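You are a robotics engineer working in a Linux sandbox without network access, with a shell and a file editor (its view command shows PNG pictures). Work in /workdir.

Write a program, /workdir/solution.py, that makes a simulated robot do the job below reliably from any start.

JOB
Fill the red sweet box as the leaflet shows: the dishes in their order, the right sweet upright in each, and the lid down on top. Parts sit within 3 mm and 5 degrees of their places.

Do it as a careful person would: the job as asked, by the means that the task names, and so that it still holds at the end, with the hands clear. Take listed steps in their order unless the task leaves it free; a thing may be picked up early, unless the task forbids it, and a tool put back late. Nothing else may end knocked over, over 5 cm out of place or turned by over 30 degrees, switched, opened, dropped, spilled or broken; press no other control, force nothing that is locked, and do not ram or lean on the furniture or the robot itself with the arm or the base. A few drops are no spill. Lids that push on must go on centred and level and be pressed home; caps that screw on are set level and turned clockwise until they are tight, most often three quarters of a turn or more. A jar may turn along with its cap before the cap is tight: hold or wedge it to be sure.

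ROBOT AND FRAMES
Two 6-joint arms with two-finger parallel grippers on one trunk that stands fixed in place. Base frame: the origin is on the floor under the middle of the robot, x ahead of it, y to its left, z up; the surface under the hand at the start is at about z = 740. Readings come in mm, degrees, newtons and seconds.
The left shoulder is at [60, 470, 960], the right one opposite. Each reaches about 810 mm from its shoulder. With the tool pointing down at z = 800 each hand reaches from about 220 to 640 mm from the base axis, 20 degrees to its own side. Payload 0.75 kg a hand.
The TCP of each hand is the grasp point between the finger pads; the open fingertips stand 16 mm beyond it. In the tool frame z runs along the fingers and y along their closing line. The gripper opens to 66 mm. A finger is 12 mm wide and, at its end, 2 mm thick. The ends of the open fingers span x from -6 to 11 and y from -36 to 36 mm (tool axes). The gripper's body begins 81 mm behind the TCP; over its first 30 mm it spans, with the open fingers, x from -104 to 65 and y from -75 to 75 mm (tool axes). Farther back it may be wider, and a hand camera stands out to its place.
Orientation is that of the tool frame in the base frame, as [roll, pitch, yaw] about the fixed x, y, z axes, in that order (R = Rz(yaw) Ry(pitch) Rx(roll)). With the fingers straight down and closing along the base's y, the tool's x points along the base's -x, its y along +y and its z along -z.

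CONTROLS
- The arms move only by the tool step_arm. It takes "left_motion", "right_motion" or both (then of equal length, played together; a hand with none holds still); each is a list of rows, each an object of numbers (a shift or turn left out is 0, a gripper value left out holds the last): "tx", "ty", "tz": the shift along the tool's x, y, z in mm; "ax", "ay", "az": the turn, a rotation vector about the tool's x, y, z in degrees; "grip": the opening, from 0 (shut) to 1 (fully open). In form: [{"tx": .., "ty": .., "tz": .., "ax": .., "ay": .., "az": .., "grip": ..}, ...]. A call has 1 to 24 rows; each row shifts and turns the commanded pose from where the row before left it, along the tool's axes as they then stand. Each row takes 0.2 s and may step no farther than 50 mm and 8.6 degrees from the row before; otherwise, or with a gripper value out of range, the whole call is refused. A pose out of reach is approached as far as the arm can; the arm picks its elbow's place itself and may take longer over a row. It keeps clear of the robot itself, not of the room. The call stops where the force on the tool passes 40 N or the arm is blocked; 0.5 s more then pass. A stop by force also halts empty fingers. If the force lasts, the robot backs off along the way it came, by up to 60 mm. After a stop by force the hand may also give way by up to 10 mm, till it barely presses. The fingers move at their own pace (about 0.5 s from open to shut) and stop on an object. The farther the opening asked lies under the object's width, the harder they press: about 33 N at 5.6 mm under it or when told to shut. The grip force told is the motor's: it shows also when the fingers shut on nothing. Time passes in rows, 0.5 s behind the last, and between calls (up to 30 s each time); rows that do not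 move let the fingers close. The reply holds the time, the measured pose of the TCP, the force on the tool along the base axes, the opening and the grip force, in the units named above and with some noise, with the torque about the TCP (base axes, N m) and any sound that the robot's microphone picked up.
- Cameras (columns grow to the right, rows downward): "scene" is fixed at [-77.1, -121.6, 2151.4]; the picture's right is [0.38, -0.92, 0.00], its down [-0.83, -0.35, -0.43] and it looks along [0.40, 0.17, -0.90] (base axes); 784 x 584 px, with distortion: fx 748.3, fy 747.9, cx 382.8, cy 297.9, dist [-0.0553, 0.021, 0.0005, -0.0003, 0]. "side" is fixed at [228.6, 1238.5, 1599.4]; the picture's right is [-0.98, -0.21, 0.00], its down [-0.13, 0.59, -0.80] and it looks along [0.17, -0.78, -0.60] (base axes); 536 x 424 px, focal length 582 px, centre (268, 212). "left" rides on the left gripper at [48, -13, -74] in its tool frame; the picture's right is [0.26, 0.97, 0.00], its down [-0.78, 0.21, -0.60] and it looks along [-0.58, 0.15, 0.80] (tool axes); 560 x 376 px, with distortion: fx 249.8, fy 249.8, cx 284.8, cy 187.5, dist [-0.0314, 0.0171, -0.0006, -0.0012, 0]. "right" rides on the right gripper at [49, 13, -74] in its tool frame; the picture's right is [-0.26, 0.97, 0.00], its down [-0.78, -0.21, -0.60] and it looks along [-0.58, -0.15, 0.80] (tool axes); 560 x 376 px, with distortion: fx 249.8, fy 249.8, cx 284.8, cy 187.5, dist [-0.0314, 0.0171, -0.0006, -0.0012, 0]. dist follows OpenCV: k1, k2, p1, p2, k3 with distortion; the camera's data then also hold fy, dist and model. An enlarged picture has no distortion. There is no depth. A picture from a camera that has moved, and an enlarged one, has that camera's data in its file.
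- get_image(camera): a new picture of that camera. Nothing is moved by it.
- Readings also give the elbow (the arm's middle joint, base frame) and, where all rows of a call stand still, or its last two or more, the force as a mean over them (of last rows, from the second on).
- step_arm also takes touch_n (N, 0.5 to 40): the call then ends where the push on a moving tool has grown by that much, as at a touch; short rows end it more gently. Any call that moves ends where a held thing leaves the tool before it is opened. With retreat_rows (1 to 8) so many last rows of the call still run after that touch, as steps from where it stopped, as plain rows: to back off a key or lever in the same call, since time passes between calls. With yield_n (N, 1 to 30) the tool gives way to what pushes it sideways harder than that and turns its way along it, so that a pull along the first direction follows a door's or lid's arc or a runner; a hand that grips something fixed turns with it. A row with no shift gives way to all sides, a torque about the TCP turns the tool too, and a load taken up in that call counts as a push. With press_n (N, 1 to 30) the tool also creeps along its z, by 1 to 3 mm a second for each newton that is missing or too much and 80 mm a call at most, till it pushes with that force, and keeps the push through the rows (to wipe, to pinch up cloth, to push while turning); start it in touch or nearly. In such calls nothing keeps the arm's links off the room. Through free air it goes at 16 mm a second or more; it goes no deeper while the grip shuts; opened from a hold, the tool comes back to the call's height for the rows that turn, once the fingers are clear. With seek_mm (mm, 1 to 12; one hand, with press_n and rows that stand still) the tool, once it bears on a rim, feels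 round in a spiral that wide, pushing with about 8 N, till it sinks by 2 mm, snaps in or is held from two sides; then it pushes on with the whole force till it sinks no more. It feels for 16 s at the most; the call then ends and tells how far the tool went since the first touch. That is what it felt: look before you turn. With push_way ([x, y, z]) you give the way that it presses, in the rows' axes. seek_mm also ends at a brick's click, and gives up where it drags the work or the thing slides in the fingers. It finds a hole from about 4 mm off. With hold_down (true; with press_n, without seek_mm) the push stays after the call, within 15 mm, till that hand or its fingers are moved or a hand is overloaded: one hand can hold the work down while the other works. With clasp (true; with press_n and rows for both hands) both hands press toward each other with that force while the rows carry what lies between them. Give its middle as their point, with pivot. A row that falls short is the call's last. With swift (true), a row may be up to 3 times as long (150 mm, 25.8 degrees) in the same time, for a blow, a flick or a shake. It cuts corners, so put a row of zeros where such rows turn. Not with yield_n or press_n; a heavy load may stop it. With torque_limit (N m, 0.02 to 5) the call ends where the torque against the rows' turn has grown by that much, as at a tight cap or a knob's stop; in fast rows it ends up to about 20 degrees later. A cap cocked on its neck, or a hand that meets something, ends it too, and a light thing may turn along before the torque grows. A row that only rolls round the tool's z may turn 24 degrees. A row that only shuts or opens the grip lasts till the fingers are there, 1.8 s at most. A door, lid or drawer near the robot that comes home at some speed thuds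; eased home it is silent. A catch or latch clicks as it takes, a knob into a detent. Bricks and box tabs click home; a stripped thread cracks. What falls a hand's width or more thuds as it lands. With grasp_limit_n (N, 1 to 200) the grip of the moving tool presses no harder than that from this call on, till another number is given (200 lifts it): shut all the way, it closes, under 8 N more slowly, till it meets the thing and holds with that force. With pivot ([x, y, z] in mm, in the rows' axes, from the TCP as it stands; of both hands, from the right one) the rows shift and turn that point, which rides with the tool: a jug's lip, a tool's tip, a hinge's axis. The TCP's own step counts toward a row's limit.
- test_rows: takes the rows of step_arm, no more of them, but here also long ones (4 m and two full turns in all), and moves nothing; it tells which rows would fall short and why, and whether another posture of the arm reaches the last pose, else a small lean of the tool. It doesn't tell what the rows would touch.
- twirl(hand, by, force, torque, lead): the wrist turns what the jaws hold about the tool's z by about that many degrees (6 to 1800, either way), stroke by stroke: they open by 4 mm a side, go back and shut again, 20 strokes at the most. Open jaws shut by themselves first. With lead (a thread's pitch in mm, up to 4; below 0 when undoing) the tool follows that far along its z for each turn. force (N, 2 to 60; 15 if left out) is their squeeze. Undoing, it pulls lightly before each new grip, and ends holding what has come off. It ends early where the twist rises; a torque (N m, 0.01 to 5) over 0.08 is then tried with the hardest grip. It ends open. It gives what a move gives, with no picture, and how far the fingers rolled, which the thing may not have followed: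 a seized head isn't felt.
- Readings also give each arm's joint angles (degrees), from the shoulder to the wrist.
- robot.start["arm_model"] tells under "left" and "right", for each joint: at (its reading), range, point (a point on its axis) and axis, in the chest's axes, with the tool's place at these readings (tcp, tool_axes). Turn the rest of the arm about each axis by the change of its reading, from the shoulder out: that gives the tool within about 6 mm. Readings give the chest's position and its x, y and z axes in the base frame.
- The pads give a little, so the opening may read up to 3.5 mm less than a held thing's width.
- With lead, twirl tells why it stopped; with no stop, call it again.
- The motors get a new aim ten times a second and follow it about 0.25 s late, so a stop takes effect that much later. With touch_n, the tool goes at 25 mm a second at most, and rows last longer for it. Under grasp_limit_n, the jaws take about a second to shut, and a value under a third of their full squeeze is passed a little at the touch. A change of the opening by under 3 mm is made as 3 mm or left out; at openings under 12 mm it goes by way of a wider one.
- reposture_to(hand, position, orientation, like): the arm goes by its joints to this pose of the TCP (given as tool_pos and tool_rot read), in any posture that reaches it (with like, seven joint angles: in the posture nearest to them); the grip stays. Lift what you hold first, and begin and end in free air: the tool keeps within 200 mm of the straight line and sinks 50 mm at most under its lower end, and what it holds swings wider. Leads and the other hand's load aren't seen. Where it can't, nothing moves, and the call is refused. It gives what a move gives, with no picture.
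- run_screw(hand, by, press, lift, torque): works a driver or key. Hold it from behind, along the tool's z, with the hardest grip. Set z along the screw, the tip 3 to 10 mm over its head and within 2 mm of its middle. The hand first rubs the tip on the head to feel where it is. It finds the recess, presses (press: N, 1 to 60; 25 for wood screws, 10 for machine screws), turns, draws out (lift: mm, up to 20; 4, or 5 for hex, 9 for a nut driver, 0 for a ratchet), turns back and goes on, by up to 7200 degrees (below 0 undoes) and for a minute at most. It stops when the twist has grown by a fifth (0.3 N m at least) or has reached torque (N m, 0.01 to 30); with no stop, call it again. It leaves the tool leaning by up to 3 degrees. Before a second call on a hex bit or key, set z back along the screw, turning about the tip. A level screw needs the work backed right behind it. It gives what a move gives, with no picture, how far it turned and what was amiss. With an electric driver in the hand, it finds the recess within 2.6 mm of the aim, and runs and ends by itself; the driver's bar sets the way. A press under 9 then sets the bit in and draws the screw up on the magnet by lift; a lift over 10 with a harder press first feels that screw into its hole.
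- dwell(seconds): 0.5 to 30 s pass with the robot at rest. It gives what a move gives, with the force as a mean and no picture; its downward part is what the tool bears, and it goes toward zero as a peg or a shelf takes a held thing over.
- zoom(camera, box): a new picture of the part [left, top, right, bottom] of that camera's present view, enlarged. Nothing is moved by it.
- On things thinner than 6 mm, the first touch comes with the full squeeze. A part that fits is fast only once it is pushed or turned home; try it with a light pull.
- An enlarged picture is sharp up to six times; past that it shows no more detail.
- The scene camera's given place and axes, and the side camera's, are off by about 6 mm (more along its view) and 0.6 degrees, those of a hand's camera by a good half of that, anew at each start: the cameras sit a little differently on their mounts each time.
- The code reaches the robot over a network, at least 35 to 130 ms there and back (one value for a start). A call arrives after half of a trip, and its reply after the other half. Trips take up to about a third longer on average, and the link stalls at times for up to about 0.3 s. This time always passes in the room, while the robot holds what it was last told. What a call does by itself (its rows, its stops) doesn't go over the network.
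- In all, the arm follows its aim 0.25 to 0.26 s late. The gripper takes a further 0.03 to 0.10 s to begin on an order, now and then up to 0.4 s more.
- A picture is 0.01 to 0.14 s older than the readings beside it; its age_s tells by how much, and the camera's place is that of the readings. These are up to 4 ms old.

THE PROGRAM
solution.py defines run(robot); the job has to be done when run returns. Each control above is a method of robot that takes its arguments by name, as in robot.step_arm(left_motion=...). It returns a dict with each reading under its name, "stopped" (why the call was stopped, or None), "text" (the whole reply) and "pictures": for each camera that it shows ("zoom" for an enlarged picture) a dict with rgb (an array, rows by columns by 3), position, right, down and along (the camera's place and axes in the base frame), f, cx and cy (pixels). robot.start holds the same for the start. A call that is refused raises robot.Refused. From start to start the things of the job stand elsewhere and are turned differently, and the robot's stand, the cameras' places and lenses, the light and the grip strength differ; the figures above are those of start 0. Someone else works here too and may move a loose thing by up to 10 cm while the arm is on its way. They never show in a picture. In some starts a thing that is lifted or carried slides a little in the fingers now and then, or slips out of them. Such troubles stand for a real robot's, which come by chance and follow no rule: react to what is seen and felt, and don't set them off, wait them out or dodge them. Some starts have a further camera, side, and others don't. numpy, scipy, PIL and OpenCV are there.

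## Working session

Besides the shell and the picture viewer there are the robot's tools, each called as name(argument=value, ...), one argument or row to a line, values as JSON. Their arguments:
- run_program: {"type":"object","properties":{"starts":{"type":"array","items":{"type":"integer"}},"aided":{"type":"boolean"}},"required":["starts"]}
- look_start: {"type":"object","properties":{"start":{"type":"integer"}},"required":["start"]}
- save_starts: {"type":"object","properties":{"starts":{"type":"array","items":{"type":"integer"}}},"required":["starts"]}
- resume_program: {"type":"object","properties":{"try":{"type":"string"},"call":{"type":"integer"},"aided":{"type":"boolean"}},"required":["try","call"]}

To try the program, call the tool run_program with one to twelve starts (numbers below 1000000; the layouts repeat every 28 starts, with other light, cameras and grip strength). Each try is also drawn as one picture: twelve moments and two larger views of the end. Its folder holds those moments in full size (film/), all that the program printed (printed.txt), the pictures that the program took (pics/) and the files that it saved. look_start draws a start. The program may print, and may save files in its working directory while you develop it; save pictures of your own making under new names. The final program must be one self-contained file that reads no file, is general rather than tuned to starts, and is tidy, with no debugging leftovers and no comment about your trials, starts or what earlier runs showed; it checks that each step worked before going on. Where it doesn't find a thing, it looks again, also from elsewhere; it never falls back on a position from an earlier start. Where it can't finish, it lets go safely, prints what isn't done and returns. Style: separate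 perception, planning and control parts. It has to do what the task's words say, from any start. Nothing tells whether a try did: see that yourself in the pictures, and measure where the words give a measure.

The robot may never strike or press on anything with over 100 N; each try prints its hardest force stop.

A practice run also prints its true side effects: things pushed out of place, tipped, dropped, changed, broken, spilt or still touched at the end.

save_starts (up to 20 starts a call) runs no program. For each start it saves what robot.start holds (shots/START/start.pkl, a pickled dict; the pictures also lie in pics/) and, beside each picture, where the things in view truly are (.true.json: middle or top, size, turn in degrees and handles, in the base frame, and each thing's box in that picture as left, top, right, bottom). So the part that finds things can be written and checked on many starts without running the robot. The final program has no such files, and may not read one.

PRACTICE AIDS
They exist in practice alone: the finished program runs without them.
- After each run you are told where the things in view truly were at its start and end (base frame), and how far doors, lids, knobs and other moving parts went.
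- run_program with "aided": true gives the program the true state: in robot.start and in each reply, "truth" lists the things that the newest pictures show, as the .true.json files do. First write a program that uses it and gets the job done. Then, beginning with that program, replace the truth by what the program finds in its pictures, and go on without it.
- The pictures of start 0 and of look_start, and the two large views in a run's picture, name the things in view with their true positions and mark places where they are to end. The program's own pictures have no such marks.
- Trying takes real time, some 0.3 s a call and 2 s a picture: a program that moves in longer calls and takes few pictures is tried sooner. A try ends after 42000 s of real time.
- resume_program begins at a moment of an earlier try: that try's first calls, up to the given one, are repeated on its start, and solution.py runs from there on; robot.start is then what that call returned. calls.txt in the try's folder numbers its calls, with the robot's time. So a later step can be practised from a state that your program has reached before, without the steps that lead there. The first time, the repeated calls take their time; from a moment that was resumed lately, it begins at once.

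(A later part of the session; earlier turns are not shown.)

```bash
cd /workdir && cat dev/lg.sh dev/debug.py dev/drop.py dev/build.sh dev/lib.py; dev/lg.sh 020_start38 | tail -60 | cut -c1-220
```

```text
#!/bin/bash
# lg.sh run [from to]: summary, or all lines within a time window
f=$(ls -d /workdir/runs/$1* | head -1)/log.txt
if [ -z "$2" ]; then grep -E "PICK|AXIS|HUNT [^ ]+ [a-z]+ [^F]|EXAMINED|AUDIT|PLACED|SLID|SURVEY.*missing \[[^]]|SETBACK|END|!!|Error|File" $f; else awk -v a=$2 -v b=$3 '$1+0>=a && $1+0<=b' $f; fi | sed -E "s/array//; s/ +/ /g; s/\.0([],])/\1/g; s/[()']//g" | uniq -f2 | cut -c1-200


# ---------------------------------------------------------------- development harness
import pickle, time, traceback
np.set_printoptions(precision=1, suppress=True, linewidth=200)
_D = dict(n=0, t=0, calls=[], truth={}, job=None, last=None, ncall=0)
_LOG = open('log.txt', 'w')
_print = print
def print(*a):
    if not isinstance(a[0], Exception): _print(*a)
def log(*a): _print(f"{_D['t']:6.1f} c{_D['ncall']}", *a, file=_LOG, flush=True)
_KEY={'lacquer sweet box':'box','sweet box lid':'lid','small mooncake':'mooncake','green tea cake':'tea','red foil sweet':'foil','long sweet board':'board'}
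class _Robot:
    def __init__(s, r): s.r = r; s.start = r.start; s.Refused = r.Refused; _D['last'] = {k: v for k, v in r.start.items() if k not in ('pictures', 'arm_model')}
    def __getattr__(s, name):
        def call(**k):
            r = getattr(s.r, name)(**k); _D['ncall'] += 1
            for t in r.get('truth') or (): _D['truth'][_KEY.get(t['name'], t['name'].split()[0])] = t
            if 'left_tool_pos' in r:
                _D['t'] = r['t']; _D['last'] = {a: b for a, b in r.items() if a not in ('pictures', 'truth')}
                extra = [l for l in r['text'].split('\n') if not l.startswith(('t:', 'left_', 'right_', 'chest', 'left joints allow', 'right joints allow', 'stops so far')) and l.strip()]
                if extra: log('   !!', ' | '.join(extra)[:200])
            return r
        return call
def _wrap(cls, name, before=None, after=None):
    f = getattr(cls, name)
    def g(self, *a, **k):
        if before: before(self, *a, **k)
        r = f(self, *a, **k)
        if after: after(self, r, *a, **k)
        return r
    setattr(cls, name, g)
def _shot(self, shot, camera, points=None):
    _D['n'] += 1; shot.n = f"p{_D['n']:03d}"; v = shot.view
    cv2.imwrite(shot.n + '.jpg', v.rgb[:, :, ::-1], [cv2.IMWRITE_JPEG_QUALITY, 96, cv2.IMWRITE_JPEG_SAMPLING_FACTOR, cv2.IMWRITE_JPEG_SAMPLING_FACTOR_444])
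    shot.meta = dict(camera=camera, f=v.f, cx=v.centre[0], cy=v.centre[1], position=v.told_pose[:3, 3], right=v.told_pose[:3, 0], down=v.told_pose[:3, 1], along=v.told_pose[:3, 2], read=_D['last'], truth=dict(_D['truth']), before=_dump(self.world))
    pickle.dump(shot.meta, open(shot.n + '.pkl', 'wb'))
def _dump(w): return dict(nodes={k: dict(vars(n)) for k, n in w.nodes.items()}, parents=dict(w.parents), spans=dict(w.spans), cov=w.cov.astype(np.float32), openings=dict(w.openings), extra=dict(table=dict(vars(w.table)), doubted=set(w.doubted), woods=dict(w.woods)))
def _studied(self, r, *a, **k):
    if not hasattr(self, 'n'): return
    self.meta['after'] = {k: self.world.place(k, self.camera) for k in self.world.things + list(HANDS)}; self.meta['scores'] = dict(self.scores)
    pickle.dump(self.meta, open(self.n + '.pkl', 'wb'))
    if self.scores and self.hand: log('   ', self.n, self.camera[0], ' '.join(f'{k}{int(100 * v)}' for k, v in self.scores.items()))
_wrap(Eyes, 'shoot', after=_shot); _wrap(Shot, 'study', after=_studied); _wrap(Shot, 'study_fingers', after=_studied)
def _follow0(self, path, pace, *a, **k): self._q0 = self.world.joints(self.hand); self._lag0 = self.lag.values.copy(); self._aim0 = self.aim
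def _follow(self, r, path, pace, *a, **k): _D['calls'].append(dict(hand=self.hand, q0=self._q0, want=np.array(path[-1]), q=self.world.joints(self.hand), aim=self.aim, aim0=self._aim0, lag=self._lag0, pace=pace, t=_D['t']))
_wrap(Arm, 'follow', _follow0, _follow)
_wrap(Arm, 'line', after=lambda s, r, tool, *a, **k: log('      line z', round(tool[2, 3] - 740, 1), 'miss', twist_between(tool, s.tool), 'F', _D['last'][s.hand + '_ft_force']))
_wrap(Arm, 'grip', after=lambda s, r, o, **k: log('   grip', round(o, 1), k, '->', s.opening, _D['last'][s.hand + '_gripper_force']))
def _tilt(g): return int(round(np.degrees(np.arcsin(g[2, 0]))))
def _pick0(s, move): name = move.name; s._grip = move.grip; log('PICK', name, move.hand, 'tilt', _tilt(move.grip), 'cost', round(move.cost, 1), 'to', move.goal.parent or move.goal.local[:2, 3], 'at', s.world.place(name)[:3, 3], 'lean', round(tilt_of(s.world.place(name))), 'TRUE', _D['truth'].get(name, {}).get('centre'), _D['truth'].get(name, {}).get('tilt'))
_wrap(Skills, 'pick', _pick0)
_wrap(Skills, 'check_hold', after=lambda s, r, hand, name, *a: log('   held', name, 'vs plan', twist_between(inverse(s._grip), s.world.place(name, hand)), 'open', s.world.openings[hand]))
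def _true(name):
    T = _D['truth']
    if name not in T or 'box' not in T: return ''
    b, t = T['box'], T[name]; d = about(2, -b['yaw']) @ (np.array(t['centre']) - b['centre'])
    return f"TRUE r={norm(d[:2]):.1f} a={wrap(np.degrees(np.arctan2(d[1], d[0])) - 30, 60):.1f} foot={t['foot_top_z']} tilt={t['tilt']} yaw={wrap(t['yaw'] - b['yaw'], 60):.0f}"
_wrap(Skills, 'place', after=lambda s, r, hand, name, goal: log('PLACED', name, (s.offset(name), _true(name)) if goal.parent else twist_between(goal.local, s.world.place(name))))
_wrap(Skills, 'slide_box', lambda s, m, sh: log('SLIDE', m.name, m.hand, sh, s.world.place('box')[:3, 3], round(yaw_of(s.world.place('box')), 1)), lambda s, r, *a: log('SLID', s.world.place('box')[:3, 3], round(yaw_of(s.world.place('box')), 1)))
_wrap(Skills, 'survey', after=lambda s, r, *a, **k: log('SURVEY', f"p{_D['n']:03d}", 'missing', [k for k in SHAPES if k not in s.world.things]))
_wrap(World, 'note_axis', after=lambda s, r, name, axes, m: log('AXIS', name, 'rest', round(m[0], 1), 'up', round(m[axes[:, 2] > .74].max(), 1), 'toppled', round(m[axes[:, 2] < .74].max(), 1), 'best', round(np.degrees(np.arccos(axes[m.argmax(), 2].clip(-1, 1)))), '->', round(tilt_of(s.place(name))), 'TRUE', _D['truth'].get(name, {}).get('tilt')))
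_wrap(Setback, '__init__', lambda s, m: log('SETBACK', m))
def _tr(name): t = _D['truth'].get(name, {}); return f"TRUE {t.get('centre')} {t.get('tilt')} {t.get('yaw')}"
_wrap(Shot, 'hunt', lambda s, name, guess: (s.meta.update(hunt=(name, guess)), pickle.dump(s.meta, open(s.n + '.pkl', 'wb'))), lambda s, r, name, guess: log('  HUNT', s.n, name, r and (s.world.place(name)[:3, 3], round(tilt_of(s.world.place(name))), round(yaw_of(s.world.place(name)))), _tr(name)))
_wrap(Skills, 'examine', after=lambda s, r, name: name in SWEETS or log('EXAMINED', name, s.world.place(name)[:3, 3], round(tilt_of(s.world.place(name))), round(yaw_of(s.world.place(name))), _tr(name)))
_wrap(Job, 'audit', after=lambda s, r: log('AUDIT', s.audited))
_wrap(Skills, '__init__', lambda s, r: _D.update(job=s))
_run = run
def run(robot):
    t0 = time.time()
    try: _run(_Robot(robot)); _D['job'].eyes.look_closely('scene', 'box')
    except Exception: log(traceback.format_exc()); print(traceback.format_exc()[-600:])
    log('END real', round(time.time() - t0), 'cpu', round(time.process_time())); pickle.dump(_D['calls'], open('moves.pkl', 'wb'))


_travel = Skills.travel; _follow_ = Arm.follow; _play = Arm.play; _DROP = dict(seen=set(), cut=None, open=False, rng=None)
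def _t(s, hand, tool, opening=None):
    if _DROP['rng'] is None: _DROP['rng'] = np.random.default_rng(int(abs(s.arms[hand].robot.start['left_tool_pos'][0]) * 10) + SEED)
    for name in s.world.children(hand):
        if name not in _DROP['seen'] and _DROP['rng'].random() < (.25 if name != 'lid' else .5):
            _DROP['cut'] = _DROP['rng'].uniform(.3, 1); _DROP['seen'].add(name)
    _travel(s, hand, tool, opening)
def _f(s, path, pace, *a, **k):
    cut, _DROP['cut'] = _DROP['cut'], None
    if not cut: return _follow_(s, path, pace, *a, **k)
    _DROP['open'] = True
    _follow_(s, path[:max(1, int(len(path) * cut))], pace, *a, **k)
    raise Setback('INJECTED DROP')
def _p(s, rows, **k):
    if _DROP['open']: _DROP['open'] = False; rows[max(0, len(rows) - 4)]['grip'] = (s.opening + 14) / 66
    _play(s, rows, **k)
Skills.travel = _t; Arm.follow = _f; Arm.play = _p; SEED = 1
#!/bin/bash
cd /workdir; if [ "$1" = final ]; then cat src/*.py > solution.py; else cat src/*.py $1 dev/debug.py > solution.py; fi; python -m py_compile solution.py && wc -l solution.py
import glob, pickle, json, sys, time
sys.path.insert(0,'/workdir/dev'); from mont import mont
for _f in sorted(glob.glob('/workdir/src/*.py')): exec(compile(open(_f).read(),_f,'exec'))
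np.set_printoptions(precision=2, suppress=True, linewidth=200)
KEY={'lacquer sweet box':'box','sweet box lid':'lid','small mooncake':'mooncake','green tea cake':'tea','red foil sweet':'foil','long sweet board':'board'}
def key(n): return KEY.get(n,n.split()[0])
def truth(s):
    T={}
    for f in glob.glob(f'/workdir/shots/{s}/pics/*.true.json'):
        for t in json.load(open(f))['things']: T[key(t['name'])]=t
    return T
def start(s): return pickle.load(open(f'/workdir/shots/{s}/start.pkl','rb'))
def load(f):
    d=pickle.load(open(f+'.pkl','rb')); d['rgb']=cv2.imread(f+'.png')[:,:,::-1].copy(); return d
def canvas(view,s=2): return cv2.resize((255*(view.rgb[:,:,::-1]/255.)**.75).astype(np.uint8),None,fx=s,fy=s,interpolation=cv2.INTER_CUBIC)
def draw(view,C,s=2,im=None,col=(255,255,0),text=None):
    if im is None: im=canvas(view,s)
    uv=(view.pixels(C)+.5)*s-.5
    for u,v in uv: cv2.circle(im,(int(u*8),int(v*8)),11,col,-1,cv2.LINE_AA,3)
    if text and len(uv): cv2.putText(im,text,tuple(int(a) for a in uv.mean(0)),0,.45,col,1,cv2.LINE_AA)
    return im
def shot_of(run, n):
    f=sorted(glob.glob(f'/workdir/runs/{run}*'))[0]+f'/p{int(n):03d}'
    d=pickle.load(open(f+'.pkl','rb')); d['rgb']=cv2.imread(f+'.jpg')[:,:,::-1].copy()
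    w=World(); b=d['before']; w.nodes={}
    for k,v in b['nodes'].items():
        n=Linkage() if 'weights' in v else Rigid(None); vars(n).update(v); w.nodes[k]=n
    w.parents=dict(b['parents']); w.spans=dict(b['spans']); w.cov=b['cov'].astype(float); w.openings=dict(b['openings'])
    for k,v in b.get('extra',{}).items(): setattr(w,k,v)
    s=Shot(w,d["camera"],View(d)); s.meta=d
    t=w.table; w.table=rectangle(*WORK_AREA)
    if isinstance(t,dict): vars(w.table).update(t)
    w.woods.setdefault("scene camera",np.array([.14,-.25,4.9]))
    return s
def overlay(s, places=None, names=None, scale=2):
    places=places or {k:s.world.place(k,s.camera) for k in s.world.things}
    places={k:p for k,p in places.items() if k in SHAPES}
    bl=s.blockers(places); im=canvas(s.view,scale)
    for k,p in places.items():
        if names and k not in names: continue
        e=s.edges(k,p,bl)
        if len(e): draw(s.view,apply(p,e.middles),scale,im,(0,255,0) if k=='box' else (255,255,0))
    return im
def replay(run, ns):
    w=None
    for n in ns:
        s=shot_of(run,n)
        if w is None: w=s.world
        else: w.read(s.meta['read']); s.world=w
        yield s
 502.0 c383 PLACED mooncake [-0.7, -1.5, -0.1, 0.1, 0. ], TRUE r=2.0 a=30.0 foot=[749, 768] tilt=0 yaw=-19
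 525.0 c395 AXIS taro rest 42.0 up 42.0 toppled 26.4 best 16 -> 14 TRUE 14
 525.0 c395 PICK taro right tilt 10 cost 6.4 to [362. 0.] at [ 363.2 -292.6 752.4] lean 14 TRUE [361, -295, 753] 14
 552.8 c413 PLACED taro [ 0.3 0.1 0. -0. -0.2 0. ]
 557.1 c416 PICK taro left tilt 10 cost 1.7 to box at [362.3 0.1 755. ] lean 0 TRUE [361, -4, 755] 0
 571.6 c425 SETBACK INJECTED DROP
 600.7 c455 AXIS taro rest 43.4 up 43.4 toppled 29.8 best 3 -> 0 TRUE 0
 600.7 c455 PICK taro left tilt 10 cost 1.7 to box at [374.9 8.9 755. ] lean 0 TRUE [373, 6, 755] 0
 639.7 c485 AXIS taro rest 45.9 up 45.9 toppled 28.9 best 1 -> 0 TRUE 0
 639.7 c485 PLACED taro [ 0.1, -0.4, -0.2, 0.1, 0. ], TRUE r=61.9 a=-1.1 foot=[749, 767] tilt=0 yaw=14
 663.8 c497 AXIS tea rest 38.8 up 38.9 toppled 29.9 best 0 -> 0 TRUE 0
 663.8 c497 PICK tea left tilt 10 cost 2.1 to box at [338.8 215. 749. ] lean 0 TRUE [338, 212, 749] 0
 704.9 c529 AXIS tea rest 40.4 up 40.4 toppled 29.2 best 0 -> 0 TRUE 0
 704.9 c529 PLACED tea [-0.1, 0.1, -0.3, 0.1, -0. ], TRUE r=62.0 a=0.0 foot=[749, 767] tilt=0 yaw=-6
 727.9 c541 AXIS sesame rest 618.6 up 619.8 toppled 616.5 best 28 -> 0 TRUE 0
 727.9 c541 PICK sesame left tilt 28 cost 3.2 to box at [ 325.3 -131.5 751.3] lean 0 TRUE [324, -135, 753] 0
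 770.6 c569 AXIS sesame rest 593.7 up 594.3 toppled 586.7 best 13 -> 0 TRUE 0
 770.6 c569 PLACED sesame [ 1. , -1. , 0. , 0.1, -0. ], TRUE r=61.0 a=-0.0 foot=[749, 775] tilt=0 yaw=4
 789.5 c581 AXIS foil rest 735.4 up 735.4 toppled 735.2 best 0 -> 0 TRUE 0
 789.5 c581 PICK foil left tilt 0 cost 3.1 to box at [298. 153.7 749. ] lean 0 TRUE [298, 151, 750] 0
 829.2 c611 AXIS foil rest 618.8 up 623.9 toppled 632.4 best 51 -> 0 TRUE 0
 829.2 c611 PLACED foil [ 0.3, 0. , -0. , 0.1, -0. ], TRUE r=62.3 a=-0.1 foot=[749, 769] tilt=0 yaw=-22
 847.2 c623 AXIS peach rest 1075.0 up 1075.0 toppled 968.5 best 0 -> 0 TRUE 0
 847.2 c623 PICK peach left tilt 10 cost 4.5 to box at [321. -51.6 750.5] lean 0 TRUE [320, -54, 754] 0
 871.0 c635 SETBACK INJECTED DROP
 899.9 c665 AXIS peach rest 1078.4 up 1078.4 toppled 969.5 best 0 -> 0 TRUE 0
 899.9 c665 PICK peach left tilt 10 cost 4.7 to box at [324.7 -52.9 750.5] lean 0 TRUE [324, -56, 754] 0
 952.1 c704 AXIS peach rest 1105.7 up 1105.7 toppled 965.9 best 0 -> 0 TRUE 0
 952.1 c704 PLACED peach [ 0.5, -0.3, -0.2, 0.1, -0. ], TRUE r=62.8 a=0.7 foot=[749, 777] tilt=0 yaw=25
 974.6 c716 AXIS almond rest 29.7 up 29.9 toppled 22.7 best 0 -> 0 TRUE 0
 974.6 c716 PICK almond right tilt 35 cost 5.1 to box at [ 515.5 -229.9 748.5] lean 0 TRUE [513, -234, 748] 0
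1039.0 c756 AXIS almond rest 37.3 up 37.7 toppled 25.3 best 0 -> 0 TRUE 0
1039.0 c756 PLACED almond [ 0.9, -0.5, -0.1, 0.1, -0. ], TRUE r=60.9 a=0.5 foot=[749, 766] tilt=0 yaw=-8
1052.0 c778 AUDIT True
1052.0 c778 SETBACK there is no way to move lid
1069.5 c792 EXAMINED lid [ 746.6 -145. 740.2] 0 6 TRUE [744, -150, 770] 0 -175.0
1069.5 c792 SETBACK there is no way to move lid
1087.2 c804 EXAMINED lid [ 746.8 -144.8 740.1] 0 6 TRUE [744, -150, 770] 0 -175.0
1087.2 c804 SETBACK there is no way to move lid
1105.1 c816 EXAMINED lid [ 746.8 -144.8 740.3] 0 6 TRUE [744, -150, 770] 0 -175.0
1105.1 c816 SETBACK there is no way to move lid
1122.8 c828 EXAMINED lid [ 747.2 -144.8 740.4] 0 6 TRUE [744, -150, 770] 0 -175.0
1122.8 c828 SETBACK there is no way to move lid
1140.4 c840 EXAMINED lid [ 746.8 -144.6 740.1] 0 6 TRUE [744, -150, 770] 0 -175.0
1140.4 c840 SETBACK there is no way to move lid
1157.8 c852 EXAMINED lid [ 746.9 -144.7 740.5] 0 6 TRUE [744, -150, 770] 0 -175.0
1157.8 c852 SETBACK there is no way to move lid
1175.4 c864 EXAMINED lid [ 746.7 -144.7 739.8] 0 6 TRUE [744, -150, 770] 0 -175.0
1175.4 c864 SETBACK there is no way to move lid
1193.2 c876 EXAMINED lid [ 746.6 -144.8 739.2] 0 6 TRUE [744, -150, 770] 0 -175.0
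1193.2 c876 SETBACK there is no way to move lid
1210.7 c888 EXAMINED lid [ 746.7 -144.7 739.7] 0 6 TRUE [744, -150, 770] 0 -175.0
1210.7 c888 SETBACK there is no way to move lid
1228.3 c900 EXAMINED lid [ 747. -144.6 740.3] 0 6 TRUE [744, -150, 770] 0 -175.0
1228.3 c900 SETBACK there is no way to move lid
1245.7 c912 EXAMINED lid [ 747. -144.5 740.2] 0 6 TRUE [744, -150, 770] 0 -175.0
1245.7 c912 SETBACK there is no way to move lid
1263.1 c924 EXAMINED lid [ 746.9 -144.6 740. ] 0 6 TRUE [744, -150, 770] 0 -175.0
1263.1 c924 SETBACK there is no way to move lid
1267.4 c926 END real 1285 cpu 213
```

```bash
cd /workdir && cat src/a_geometry.py src/c_kinematics.py src/e_world.py
```

```text
import collections
import contextlib
import functools
import itertools

import cv2
import numpy as np
from scipy.spatial.transform import Rotation

# ======================================================================================
# Geometry (mm and degrees; a pose is a 4 x 4 matrix, a twist is [shift, rotation vector])
# ======================================================================================

UP = np.array([0.0, 0.0, 1.0])
norm = np.linalg.norm


def unit(v):
    v = np.asarray(v, float)
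    return v / np.maximum(norm(v, axis=-1, keepdims=True), 1e-12)


def turn(vector):
    return Rotation.from_rotvec(np.asarray(vector, float), degrees=True).as_matrix()


def turn_vector(rotation):
    return Rotation.from_matrix(rotation).as_rotvec(degrees=True)


def about(axis, angle):
    """Rotation about the x (0), y (1) or z (2) axis; several angles give several."""
    c, s = np.cos(np.radians(angle)), np.sin(np.radians(angle))
    i, j = (axis + 1) % 3, (axis + 2) % 3
    rotation = np.zeros((*np.shape(angle), 3, 3))
    for row, column, value in ((axis, axis, 1), (i, i, c), (i, j, -s), (j, i, s), (j, j, c)):
        rotation[..., row, column] = value
    return rotation


def pose(position=(0, 0, 0), rotation=None):
    result = np.eye(4)
    result[:3, 3] = position
    if rotation is not None:
        result[:3, :3] = rotation
    return result


def inverse(p):
    return pose(-p[:3, :3].T @ p[:3, 3], p[:3, :3].T)


def apply(p, points):
    """Points carried by a pose, or by each of several poses."""
    turned = np.asarray(points, float) @ np.swapaxes(p[..., :3, :3], -1, -2)
    return turned + (p[:3, 3] if p.ndim == 2 else p[..., None, :3, 3])


def shifted(p, shift):
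    result = p.copy()
    result[..., :3, 3] += shift
    return result


def twisted(p, twist):
    """The pose shifted, and turned about its own origin, along its parent's axes."""
    return pose(p[:3, 3] + twist[:3], turn(twist[3:]) @ p[:3, :3])


def twist_between(a, b):
    return np.r_[b[:3, 3] - a[:3, 3], turn_vector(b[:3, :3] @ a[:3, :3].T)]


def yaw_of(p):
    return np.degrees(np.arctan2(p[1, 0] - p[0, 1], p[0, 0] + p[1, 1]))


def tilt_of(p):
    return np.degrees(np.arccos(np.clip(p[2, 2], -1, 1)))


def wrap(angle, period=360.0):
    return (angle + period / 2) % period - period / 2


def heading(angle):
    return np.array([np.cos(np.radians(angle)), np.sin(np.radians(angle)), 0.0])


def leaning(axis):
    """The least rotation that turns the vertical into this direction."""
    return turn(unit(np.cross(UP, axis) + (1e-9, 0, 0)) * np.degrees(np.arccos(np.clip(axis[2], -1, 1))))


def sphere_points(count):
    heights = np.linspace(1, -1, count)
    return np.array([heading(137.5 * i) * np.sqrt(1 - z * z) + UP * z for i, z in enumerate(heights)])


def cross_matrix(v):
    return np.array([[0, -v[2], v[1]], [v[2], 0, -v[0]], [-v[1], v[0], 0.0]])


def square_root(cov):
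    values, vectors = np.linalg.eigh(cov)
    return vectors * np.sqrt(np.maximum(values, 0))


def both_axes(rotation):
    return np.kron(np.eye(2), rotation)


def carry_twist(origin, target):
    """Matrix that restates a twist about one point as the same motion about another."""
    matrix = np.eye(6)
    matrix[:3, 3:] = -cross_matrix(np.radians(np.asarray(target) - origin))
    return matrix


# ======================================================================================
# Kinematics of the arms
# ======================================================================================

HANDS = ("left", "right")
SHOULDER = {"left": np.array([60.0, 470.0, 960.0]), "right": np.array([60.0, -470.0, 960.0])}
DECK_FRONT, DECK_TOP, PEDESTAL_RADIUS = 180.0, 825.0, 130.0
JOINT_STOPS = ((-116.0, -76.0, 24.0, -106.0, 8.0, -174.5), (116.0, 69.5, 170.0, 106.0, 123.0, 174.5))
JOINT_LOW = np.array([-110.0, -70.0, 30.0, -100.0, 16.0, -171.0])  # the range that plans keep to
JOINT_HIGH = np.array([110.0, 67.5, 165.0, 100.0, 118.0, 171.0])
UPPER_ARM = np.array([60.0, 0.0, 300.0])
CRANK = np.degrees(np.arctan2(UPPER_ARM[0], UPPER_ARM[2]))
FOREARM = 300.0
TOOL = pose((199.5, 0.0, 0.0), about(1, 90))
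LINKS = (((0, 0, 0), 2, 0), ((0, 0, 0), 1, 0), (UPPER_ARM, 1, -90),  # offset, axis, zero
         ((FOREARM, 0, 0), 0, 0), ((0, 0, 0), 1, 0), ((0, 0, 0), 0, 0))


def forward(joints):
    """The tool's pose from the shoulder, and a point and the axis of each joint."""
    place, points, axes = np.eye(4), [], []
    for (offset, axis, zero), angle in zip(LINKS, joints):
        place = place @ pose(offset, about(axis, angle + zero))
        points.append(place[:3, 3])
        axes.append(place[:3, axis])
    return place @ TOOL, np.array(points), np.array(axes)


def joint_slopes(tool, points, axes):
    """The tool's twist for a degree of each joint."""
    return np.c_[np.radians(np.cross(axes, tool[:3, 3] - points)), axes].T


def backward(tool):
    """The joints for a pose (or several) from the shoulder; too far, the arm is straight."""
    x, y, z = (tool[..., :3, 3] - tool[..., :3, 2] * TOOL[0, 3]).T
    upper, span = norm(UPPER_ARM), np.sqrt(x * x + y * y + z * z)
    cosines = ((upper ** 2 + span ** 2 - FOREARM ** 2) / (2 * upper * span),
               (FOREARM ** 2 + span ** 2 - upper ** 2) / (2 * FOREARM * span))
    at_shoulder, at_wrist = np.degrees(np.arccos(np.clip(cosines, -1, 1)))
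    waist, rise = np.degrees(np.arctan2((y, z), (x, np.hypot(x, y))))
    forearm = about(2, waist) @ about(1, at_wrist - rise)
    w = (TOOL[:3, :3] @ np.swapaxes(tool[..., :3, :3], -1, -2) @ forearm).T
    wrist = np.degrees(np.arctan2((w[1, 0], np.hypot(w[0, 1], w[0, 2]), w[0, 1]),
                                  (-w[2, 0], w[0, 0], w[0, 2])))
    return np.array([waist, 90 - rise - at_shoulder - CRANK, at_shoulder + at_wrist + CRANK, *wrist]).T


def gravity_torques(joints):
    """What the arm's own weight does to each joint, in N m."""
    _, shoulder, elbow, roll, bend, _ = np.radians(joints).T
    level, steep = np.sin(shoulder + elbow), -np.cos(shoulder + elbow)
    at_elbow = 3.4 * level + 0.63 * (level * np.cos(bend) - steep * np.cos(roll) * np.sin(bend))
    return np.array([0 * roll, at_elbow + 6.1 * np.sin(shoulder + np.radians(CRANK)), at_elbow,
                     -0.63 * level * np.sin(roll) * np.sin(bend),
                     0.63 * (level * np.cos(roll) * np.cos(bend) - steep * np.sin(bend)), 0 * roll]).T


def beyond_robot(points):
    """How far points are from the robot's deck and from the pedestals of its arms."""
    pedestals = [norm((points - shoulder)[..., :2], axis=-1) - PEDESTAL_RADIUS for shoulder in SHOULDER.values()]
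    return np.min([np.maximum(points[..., 0] - DECK_FRONT, points[..., 2] - DECK_TOP), *pedestals], axis=0)


def told_tool_pose(readings, hand):
    roll, pitch, yaw = readings[hand + "_tool_rot"]
    return pose(readings[hand + "_tool_pos"], about(2, yaw) @ about(1, pitch) @ about(0, roll))


def told_joints(readings, hand):
    return backward(shifted(told_tool_pose(readings, hand), -SHOULDER[hand]))


# ======================================================================================
# Perception: one Kalman filter over a tree of frames (arms, cameras and things)
# ======================================================================================

DRIFT = np.array([0.7, 0.7, 0.7, 0.3, 0.3, 0.3])  # what the arm's error model leaves over
DRIFT_RANGE = 60.0                                # joint travel over which that changes
TOPPLED = 42.0                                    # the tilt from which a sweet is off its foot
ON_EDGE = 65.0                                    # the tilt from which a dish stands on a wall


class Setback(Exception):
    """A step did not work out; the job goes on from what is seen next."""


class Frames(dict):
    def __missing__(self, name):
        raise Setback(f"{name} has been lost from sight")


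class Rigid:
    def __init__(self, local):
        self.local = local

    def state(self):
        return self.local, np.eye(6)

    def correct(self, change):
        self.local = twisted(self.local, change)


class Linkage:
    """An arm whose true joint angles differ from the readings with posture and load."""

    SIGMAS = np.r_[[1.6] * 6, [0.9] * 12, 0.0, 0.2, 0.5, 1.0, 1.0, 0.0]

    def __init__(self):
        self.joints = np.zeros(6)
        self.weights = np.zeros((4, 6))

    @staticmethod
    def features(joints):
        angles = np.radians(joints)
        return np.stack([np.ones_like(angles), np.sin(angles), np.cos(angles),
                         gravity_torques(joints)], -2)

    def errors(self, joints):
        return (self.features(joints) * self.weights).sum(-2)

    def state(self):
        chain = forward(self.joints + self.errors(self.joints))
        return chain[0], np.tile(joint_slopes(*chain), 4) * self.features(self.joints).ravel()

    def correct(self, change):
        self.weights = self.weights + change.reshape(4, 6)

    @property
    def local(self):
        return self.tool_at(self.joints)

    def tool_at(self, joints):
        return forward(joints + self.errors(joints))[0]

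    def joints_for(self, tool):
        joints = true = backward(tool)
        for _ in range(3):
            joints = true - self.errors(joints)
        return joints


class World:
    def __init__(self):
        self.nodes, self.parents, self.spans = Frames(), Frames(), {}
        self.table = rectangle(*WORK_AREA)
        self.woods, self.last_seen = {}, {}
        self.doubted = set()  # things that may lean, lie on their side or be mistaken
        self.elusive = set()  # things that a search of the whole table did not turn up
        self.mirages = []     # names and spots of things that a close look did not bear out
        self.cov = np.zeros((0, 0))
        self.openings = {}
        for hand in HANDS:
            self.put(hand + " shoulder", None, pose(SHOULDER[hand]), (3, 3, 3, 0.3, 0.3, 0.3))
            self.add(hand + " arm", hand + " shoulder", Linkage(), Linkage.SIGMAS)
            self.put(hand + " wrist", hand + " arm", pose(), (2, 2, 2, 0.7, 0.7, 0.7))
            self.put(hand, hand + " wrist", pose(), DRIFT)

    @property
    def things(self):
        return [name for name in SHAPES if name in self.nodes]

    def children(self, parent):
        return [name for name in self.things if self.parents[name] == parent]

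    def add(self, name, parent, node, sigmas):
        if name not in self.spans:
            self.spans[name] = slice(len(self.cov), len(self.cov) + len(sigmas))
            self.cov = np.pad(self.cov, (0, len(sigmas)))
        self.nodes[name], self.parents[name] = node, parent
        self.cov[self.spans[name]] = self.cov[:, self.spans[name]] = 0
        self.loosen(name, sigmas)

    def put(self, name, parent, local, sigmas):
        self.add(name, parent, Rigid(local), sigmas)

    def forget(self, name):
        for child in self.children(name):
            self.forget(child)
        if name in self.nodes:
            place = self.place(name)
            if name not in self.doubted or name not in self.last_seen:
                self.last_seen[name] = shifted(SHAPES[name].standing(*place[:2, 3], yaw_of(place)), UP * 14)
            del self.nodes[name]

    def is_last_resort(self, name, spot):
        """Whether a thing was last at this spot, and has been found nowhere else."""
        return name in self.elusive & set(self.last_seen) and norm((self.last_seen[name][:3, 3] - spot)[:2]) < 10

    def is_mirage(self, name, spot):
        return not self.is_last_resort(name, spot) and any(
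            other == name and norm((there - spot)[:2]) < 20 for other, there in self.mirages)

    def is_taken(self, name, spot):
        """Whether another thing of the same kind is known to be at this spot."""
        kind = SWEETS if name in SWEETS else DISHES if name in DISHES else ()
        return any(norm(self.place(other)[:3, 3] - spot) < 16 for other in self.obstacles(name, *self.doubted)
                   if other in kind)

    def whereabouts(self, name):
        return self.place(name) if name in self.nodes else self.last_seen[name]

    def loosen(self, name, sigmas):
        self.cov[self.spans[name], self.spans[name]] += np.diag(np.square(sigmas))

    def freedom(self, name):
        """The twists (columns) by which a thing typically strays when it is nudged."""
        if self.parents[name] in HANDS:
            turns = (0, 0, 0) if name in BALLS else (0.4, 3, 0.2)
            return carry_twist(PINCH, self.nodes[name].local[:3, 3]) * (1, 0.15, 1, *turns)
        if name in SWEETS:
            return np.diag((1, 1, 0.3, 0, 0, 0) if name in BALLS else (1, 1, 0.3, 1, 1, 0))
        rocks = 1.0 if self.parents[name] else 0.0 if name in ("box", "board") else 0.2
        return np.diag(np.r_[1, 1, rocks, np.array((rocks, rocks, 1)) * 60 / SHAPES[name].radius])

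    def nudge(self, name, size):
        freedom = self.freedom(name) * size
        self.cov[self.spans[name], self.spans[name]] += freedom @ freedom.T

    def pin(self, name, local, sigmas):
        """Takes in that a thing has about this pose in its parent's frame."""
        place, slopes = self.relation(name, self.parents[name])
        self.update(slopes, twist_between(place, local), np.diag(np.square(sigmas)))

    def is_firm(self, name):
        return self.cov.diagonal()[self.spans[name]].max() < 0.7

    def read(self, readings):
        for hand in HANDS:
            joints = told_joints(readings, hand)
            kept = np.exp(-norm(joints - self.joints(hand)) / DRIFT_RANGE)
            self.nodes[hand + " arm"].joints = joints
            self.openings[hand] = readings[hand + "_opening"]
            self.nodes[hand].correct((kept - 1) * twist_between(pose(), self.nodes[hand].local))
            self.cov[self.spans[hand]] *= kept
            self.cov[:, self.spans[hand]] *= kept
            self.loosen(hand, DRIFT * np.sqrt(1 - kept ** 2))

    def frame(self, name):
        """A frame's pose in the base frame, and its twist for each unit of the state."""
        if name is None:
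            return pose(), np.zeros((6, len(self.cov)))
        outer, slopes = self.frame(self.parents[name])
        local, own = self.nodes[name].state()
        place = outer @ local
        slopes = carry_twist(outer[:3, 3], place[:3, 3]) @ slopes
        slopes[:, self.spans[name]] += both_axes(outer[:3, :3]) @ own
        return place, slopes

    def relation(self, name, seen_from):
        (place, slopes), (outer, outer_slopes) = self.frame(name), self.frame(seen_from)
        slopes = slopes - carry_twist(outer[:3, 3], place[:3, 3]) @ outer_slopes
        return inverse(outer) @ place, both_axes(outer[:3, :3].T) @ slopes

    def place(self, name, seen_from=None):
        place = pose() if name is None else self.place(self.parents[name]) @ self.nodes[name].local
        return place if seen_from is None else inverse(self.place(seen_from)) @ place

    def update(self, slopes, misses, noise, gate=np.inf):
        """Takes in a measurement, unless it is more surprising than the gate allows."""
        total = slopes @ self.cov @ slopes.T + noise
        if misses @ np.linalg.solve(total, misses) > gate:
            return False
        gain = np.linalg.solve(total, slopes @ self.cov).T
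        self.cov -= gain @ total @ gain.T
        self.cov = (self.cov + self.cov.T) / 2
        for name, node in self.nodes.items():
            node.correct(gain[self.spans[name]] @ misses)
        return True

    def joints(self, hand):
        return self.nodes[hand + " arm"].joints

    def arm_parts(self, hand):
        return (self.nodes[hand + " shoulder"].local, self.nodes[hand + " arm"],
                self.nodes[hand + " wrist"].local @ self.nodes[hand].local)

    def tool_at(self, hand, joints):
        shoulder, arm, wrist = self.arm_parts(hand)
        return shoulder @ arm.tool_at(joints) @ wrist

    def joints_for(self, hand, tool):
        """The joint readings at which the tool truly has this pose."""
        shoulder, arm, wrist = self.arm_parts(hand)
        return arm.joints_for(inverse(shoulder) @ tool @ inverse(wrist))

    def joints_within_reach(self, hand, tool):
        """The joints for this pose, or for one nearer to the shoulder if it is too far."""
        inward = unit((SHOULDER[hand] - tool[:3, 3]) * (1, 1, 0))
        for pull in range(0, 300, 2):
            joints = self.joints_for(hand, shifted(tool, inward * pull))
            if joints[2] > JOINT_LOW[2] - 6:
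                break
        return joints

    def obstacles(self, *besides):
        return [name for name in self.things if name not in besides and self.parents[name] not in HANDS]

    def clearance(self, points, names):
        """How far each point is from the table, the robot and these things, up to 40 mm."""
        result = np.minimum(points[..., 2] - TABLE_Z, beyond_robot(points)).clip(max=40.0)
        for name in names:
            shape, place = SHAPES[name], self.place(name)
            near = np.hypot(points[..., 0] - place[0, 3], points[..., 1] - place[1, 3]) < shape.radius + 40
            result[near] = np.minimum(result[near], shape.distance(apply(inverse(place), points[near])))
        return result

    def beyond_outline(self, name, points):
        """How far points are from a thing, seen from above."""
        if name not in self.nodes:
            return np.full(points.shape[:-1], np.inf)
        place = self.place(name)
        return SHAPES[name].outline.distance((points - place[:3, 3]) @ about(2, yaw_of(place)))

    def beyond_table(self, points):
        return self.table.distance(points)

    def resting(self, name, place):
        """The parent and the pose of a thing that rests at this spot."""
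        shape, spot = SHAPES[name], place[:3, 3]
        standing = shape.standing(*spot[:2], yaw_of(place))
        if name != "box" and "box" in self.nodes and self.beyond_outline("box", spot) < -10:
            if name == "lid":
                return "box", shifted(standing, UP * BOX_FLANGE)
            return "box", shifted(standing, UP * (BOX_FLOOR + DISH_FLOOR * (name in SWEETS)))
        if name in SWEETS and "board" in self.nodes:
            return None, resting_sweet(shape, spot, self.place("board"))
        return None, standing

    def settle(self, name, place, doubt):
        """Notes a thing as resting about at this place."""
        parent, rest = self.resting(name, place)
        rim = apply(rest, SHAPES[name].rim)
        gap = min([self.beyond_outline(other, rim).min() for other in self.obstacles(name)], default=99)
        height, rock = 0.15, 0.1
        if name == "leaflet" or gap < 2 and name not in ("box", "board"):
            height = rock = min(doubt, 5.0)
        sigmas = np.array([doubt, doubt, height, rock, rock, 2.0])
        if name in SWEETS:
            sigmas *= (1, 1, 0.4, name not in BALLS, name not in BALLS, 0)
        if name in SWEETS or gap < 2:
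            self.doubted.add(name)
        self.put(name, parent, inverse(self.place(parent)) @ rest, sigmas)

    def hold(self, name, hand, local):
        """Notes a thing as gripped, which ends all doubt about where it is."""
        self.put(name, hand, local, (0.3,) * 6)
        self.nudge(name, 1.0)
        self.doubted.discard(name)
        self.elusive.discard(name)
        self.last_seen.pop(name, None)
        self.mirages.clear()

    def perch(self, name, place, sigmas):
        """Notes a thing as lying just so, on whatever bears it."""
        parent = self.resting(name, place)[0]
        self.put(name, parent, inverse(self.place(parent)) @ place, sigmas)

    def note_axis(self, name, axes, merits):
        """Notes how a sweet rests, from the merits of the directions that its axis may have."""
        place, toppled = self.place(name), axes[:, 2] < np.cos(np.radians(TOPPLED))
        rise = place[2, 3] - self.resting(name, place)[1][2, 3]
        # A ball that is off its foot lies higher.
        merits = merits + toppled * (2 * np.clip(rise - 3, -2.5, 2.5) if name in BALLS and rise < 9 else -3)
        # Foil mirrors its surroundings, so its outline tells little.
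        merits = merits - toppled * 25 * (name == "foil")
        if toppled[merits.argmax()] or rise > 5:
            odds = np.exp((merits - merits.max()) / 2) * (axes @ axes[merits.argmax()] > 0.8)
            self.perch(name, pose(place[:3, 3], leaning(unit(odds @ axes))), (2, 2, 2, 0, 0, 0))
        else:
            self.settle(name, place, 2.0)
```

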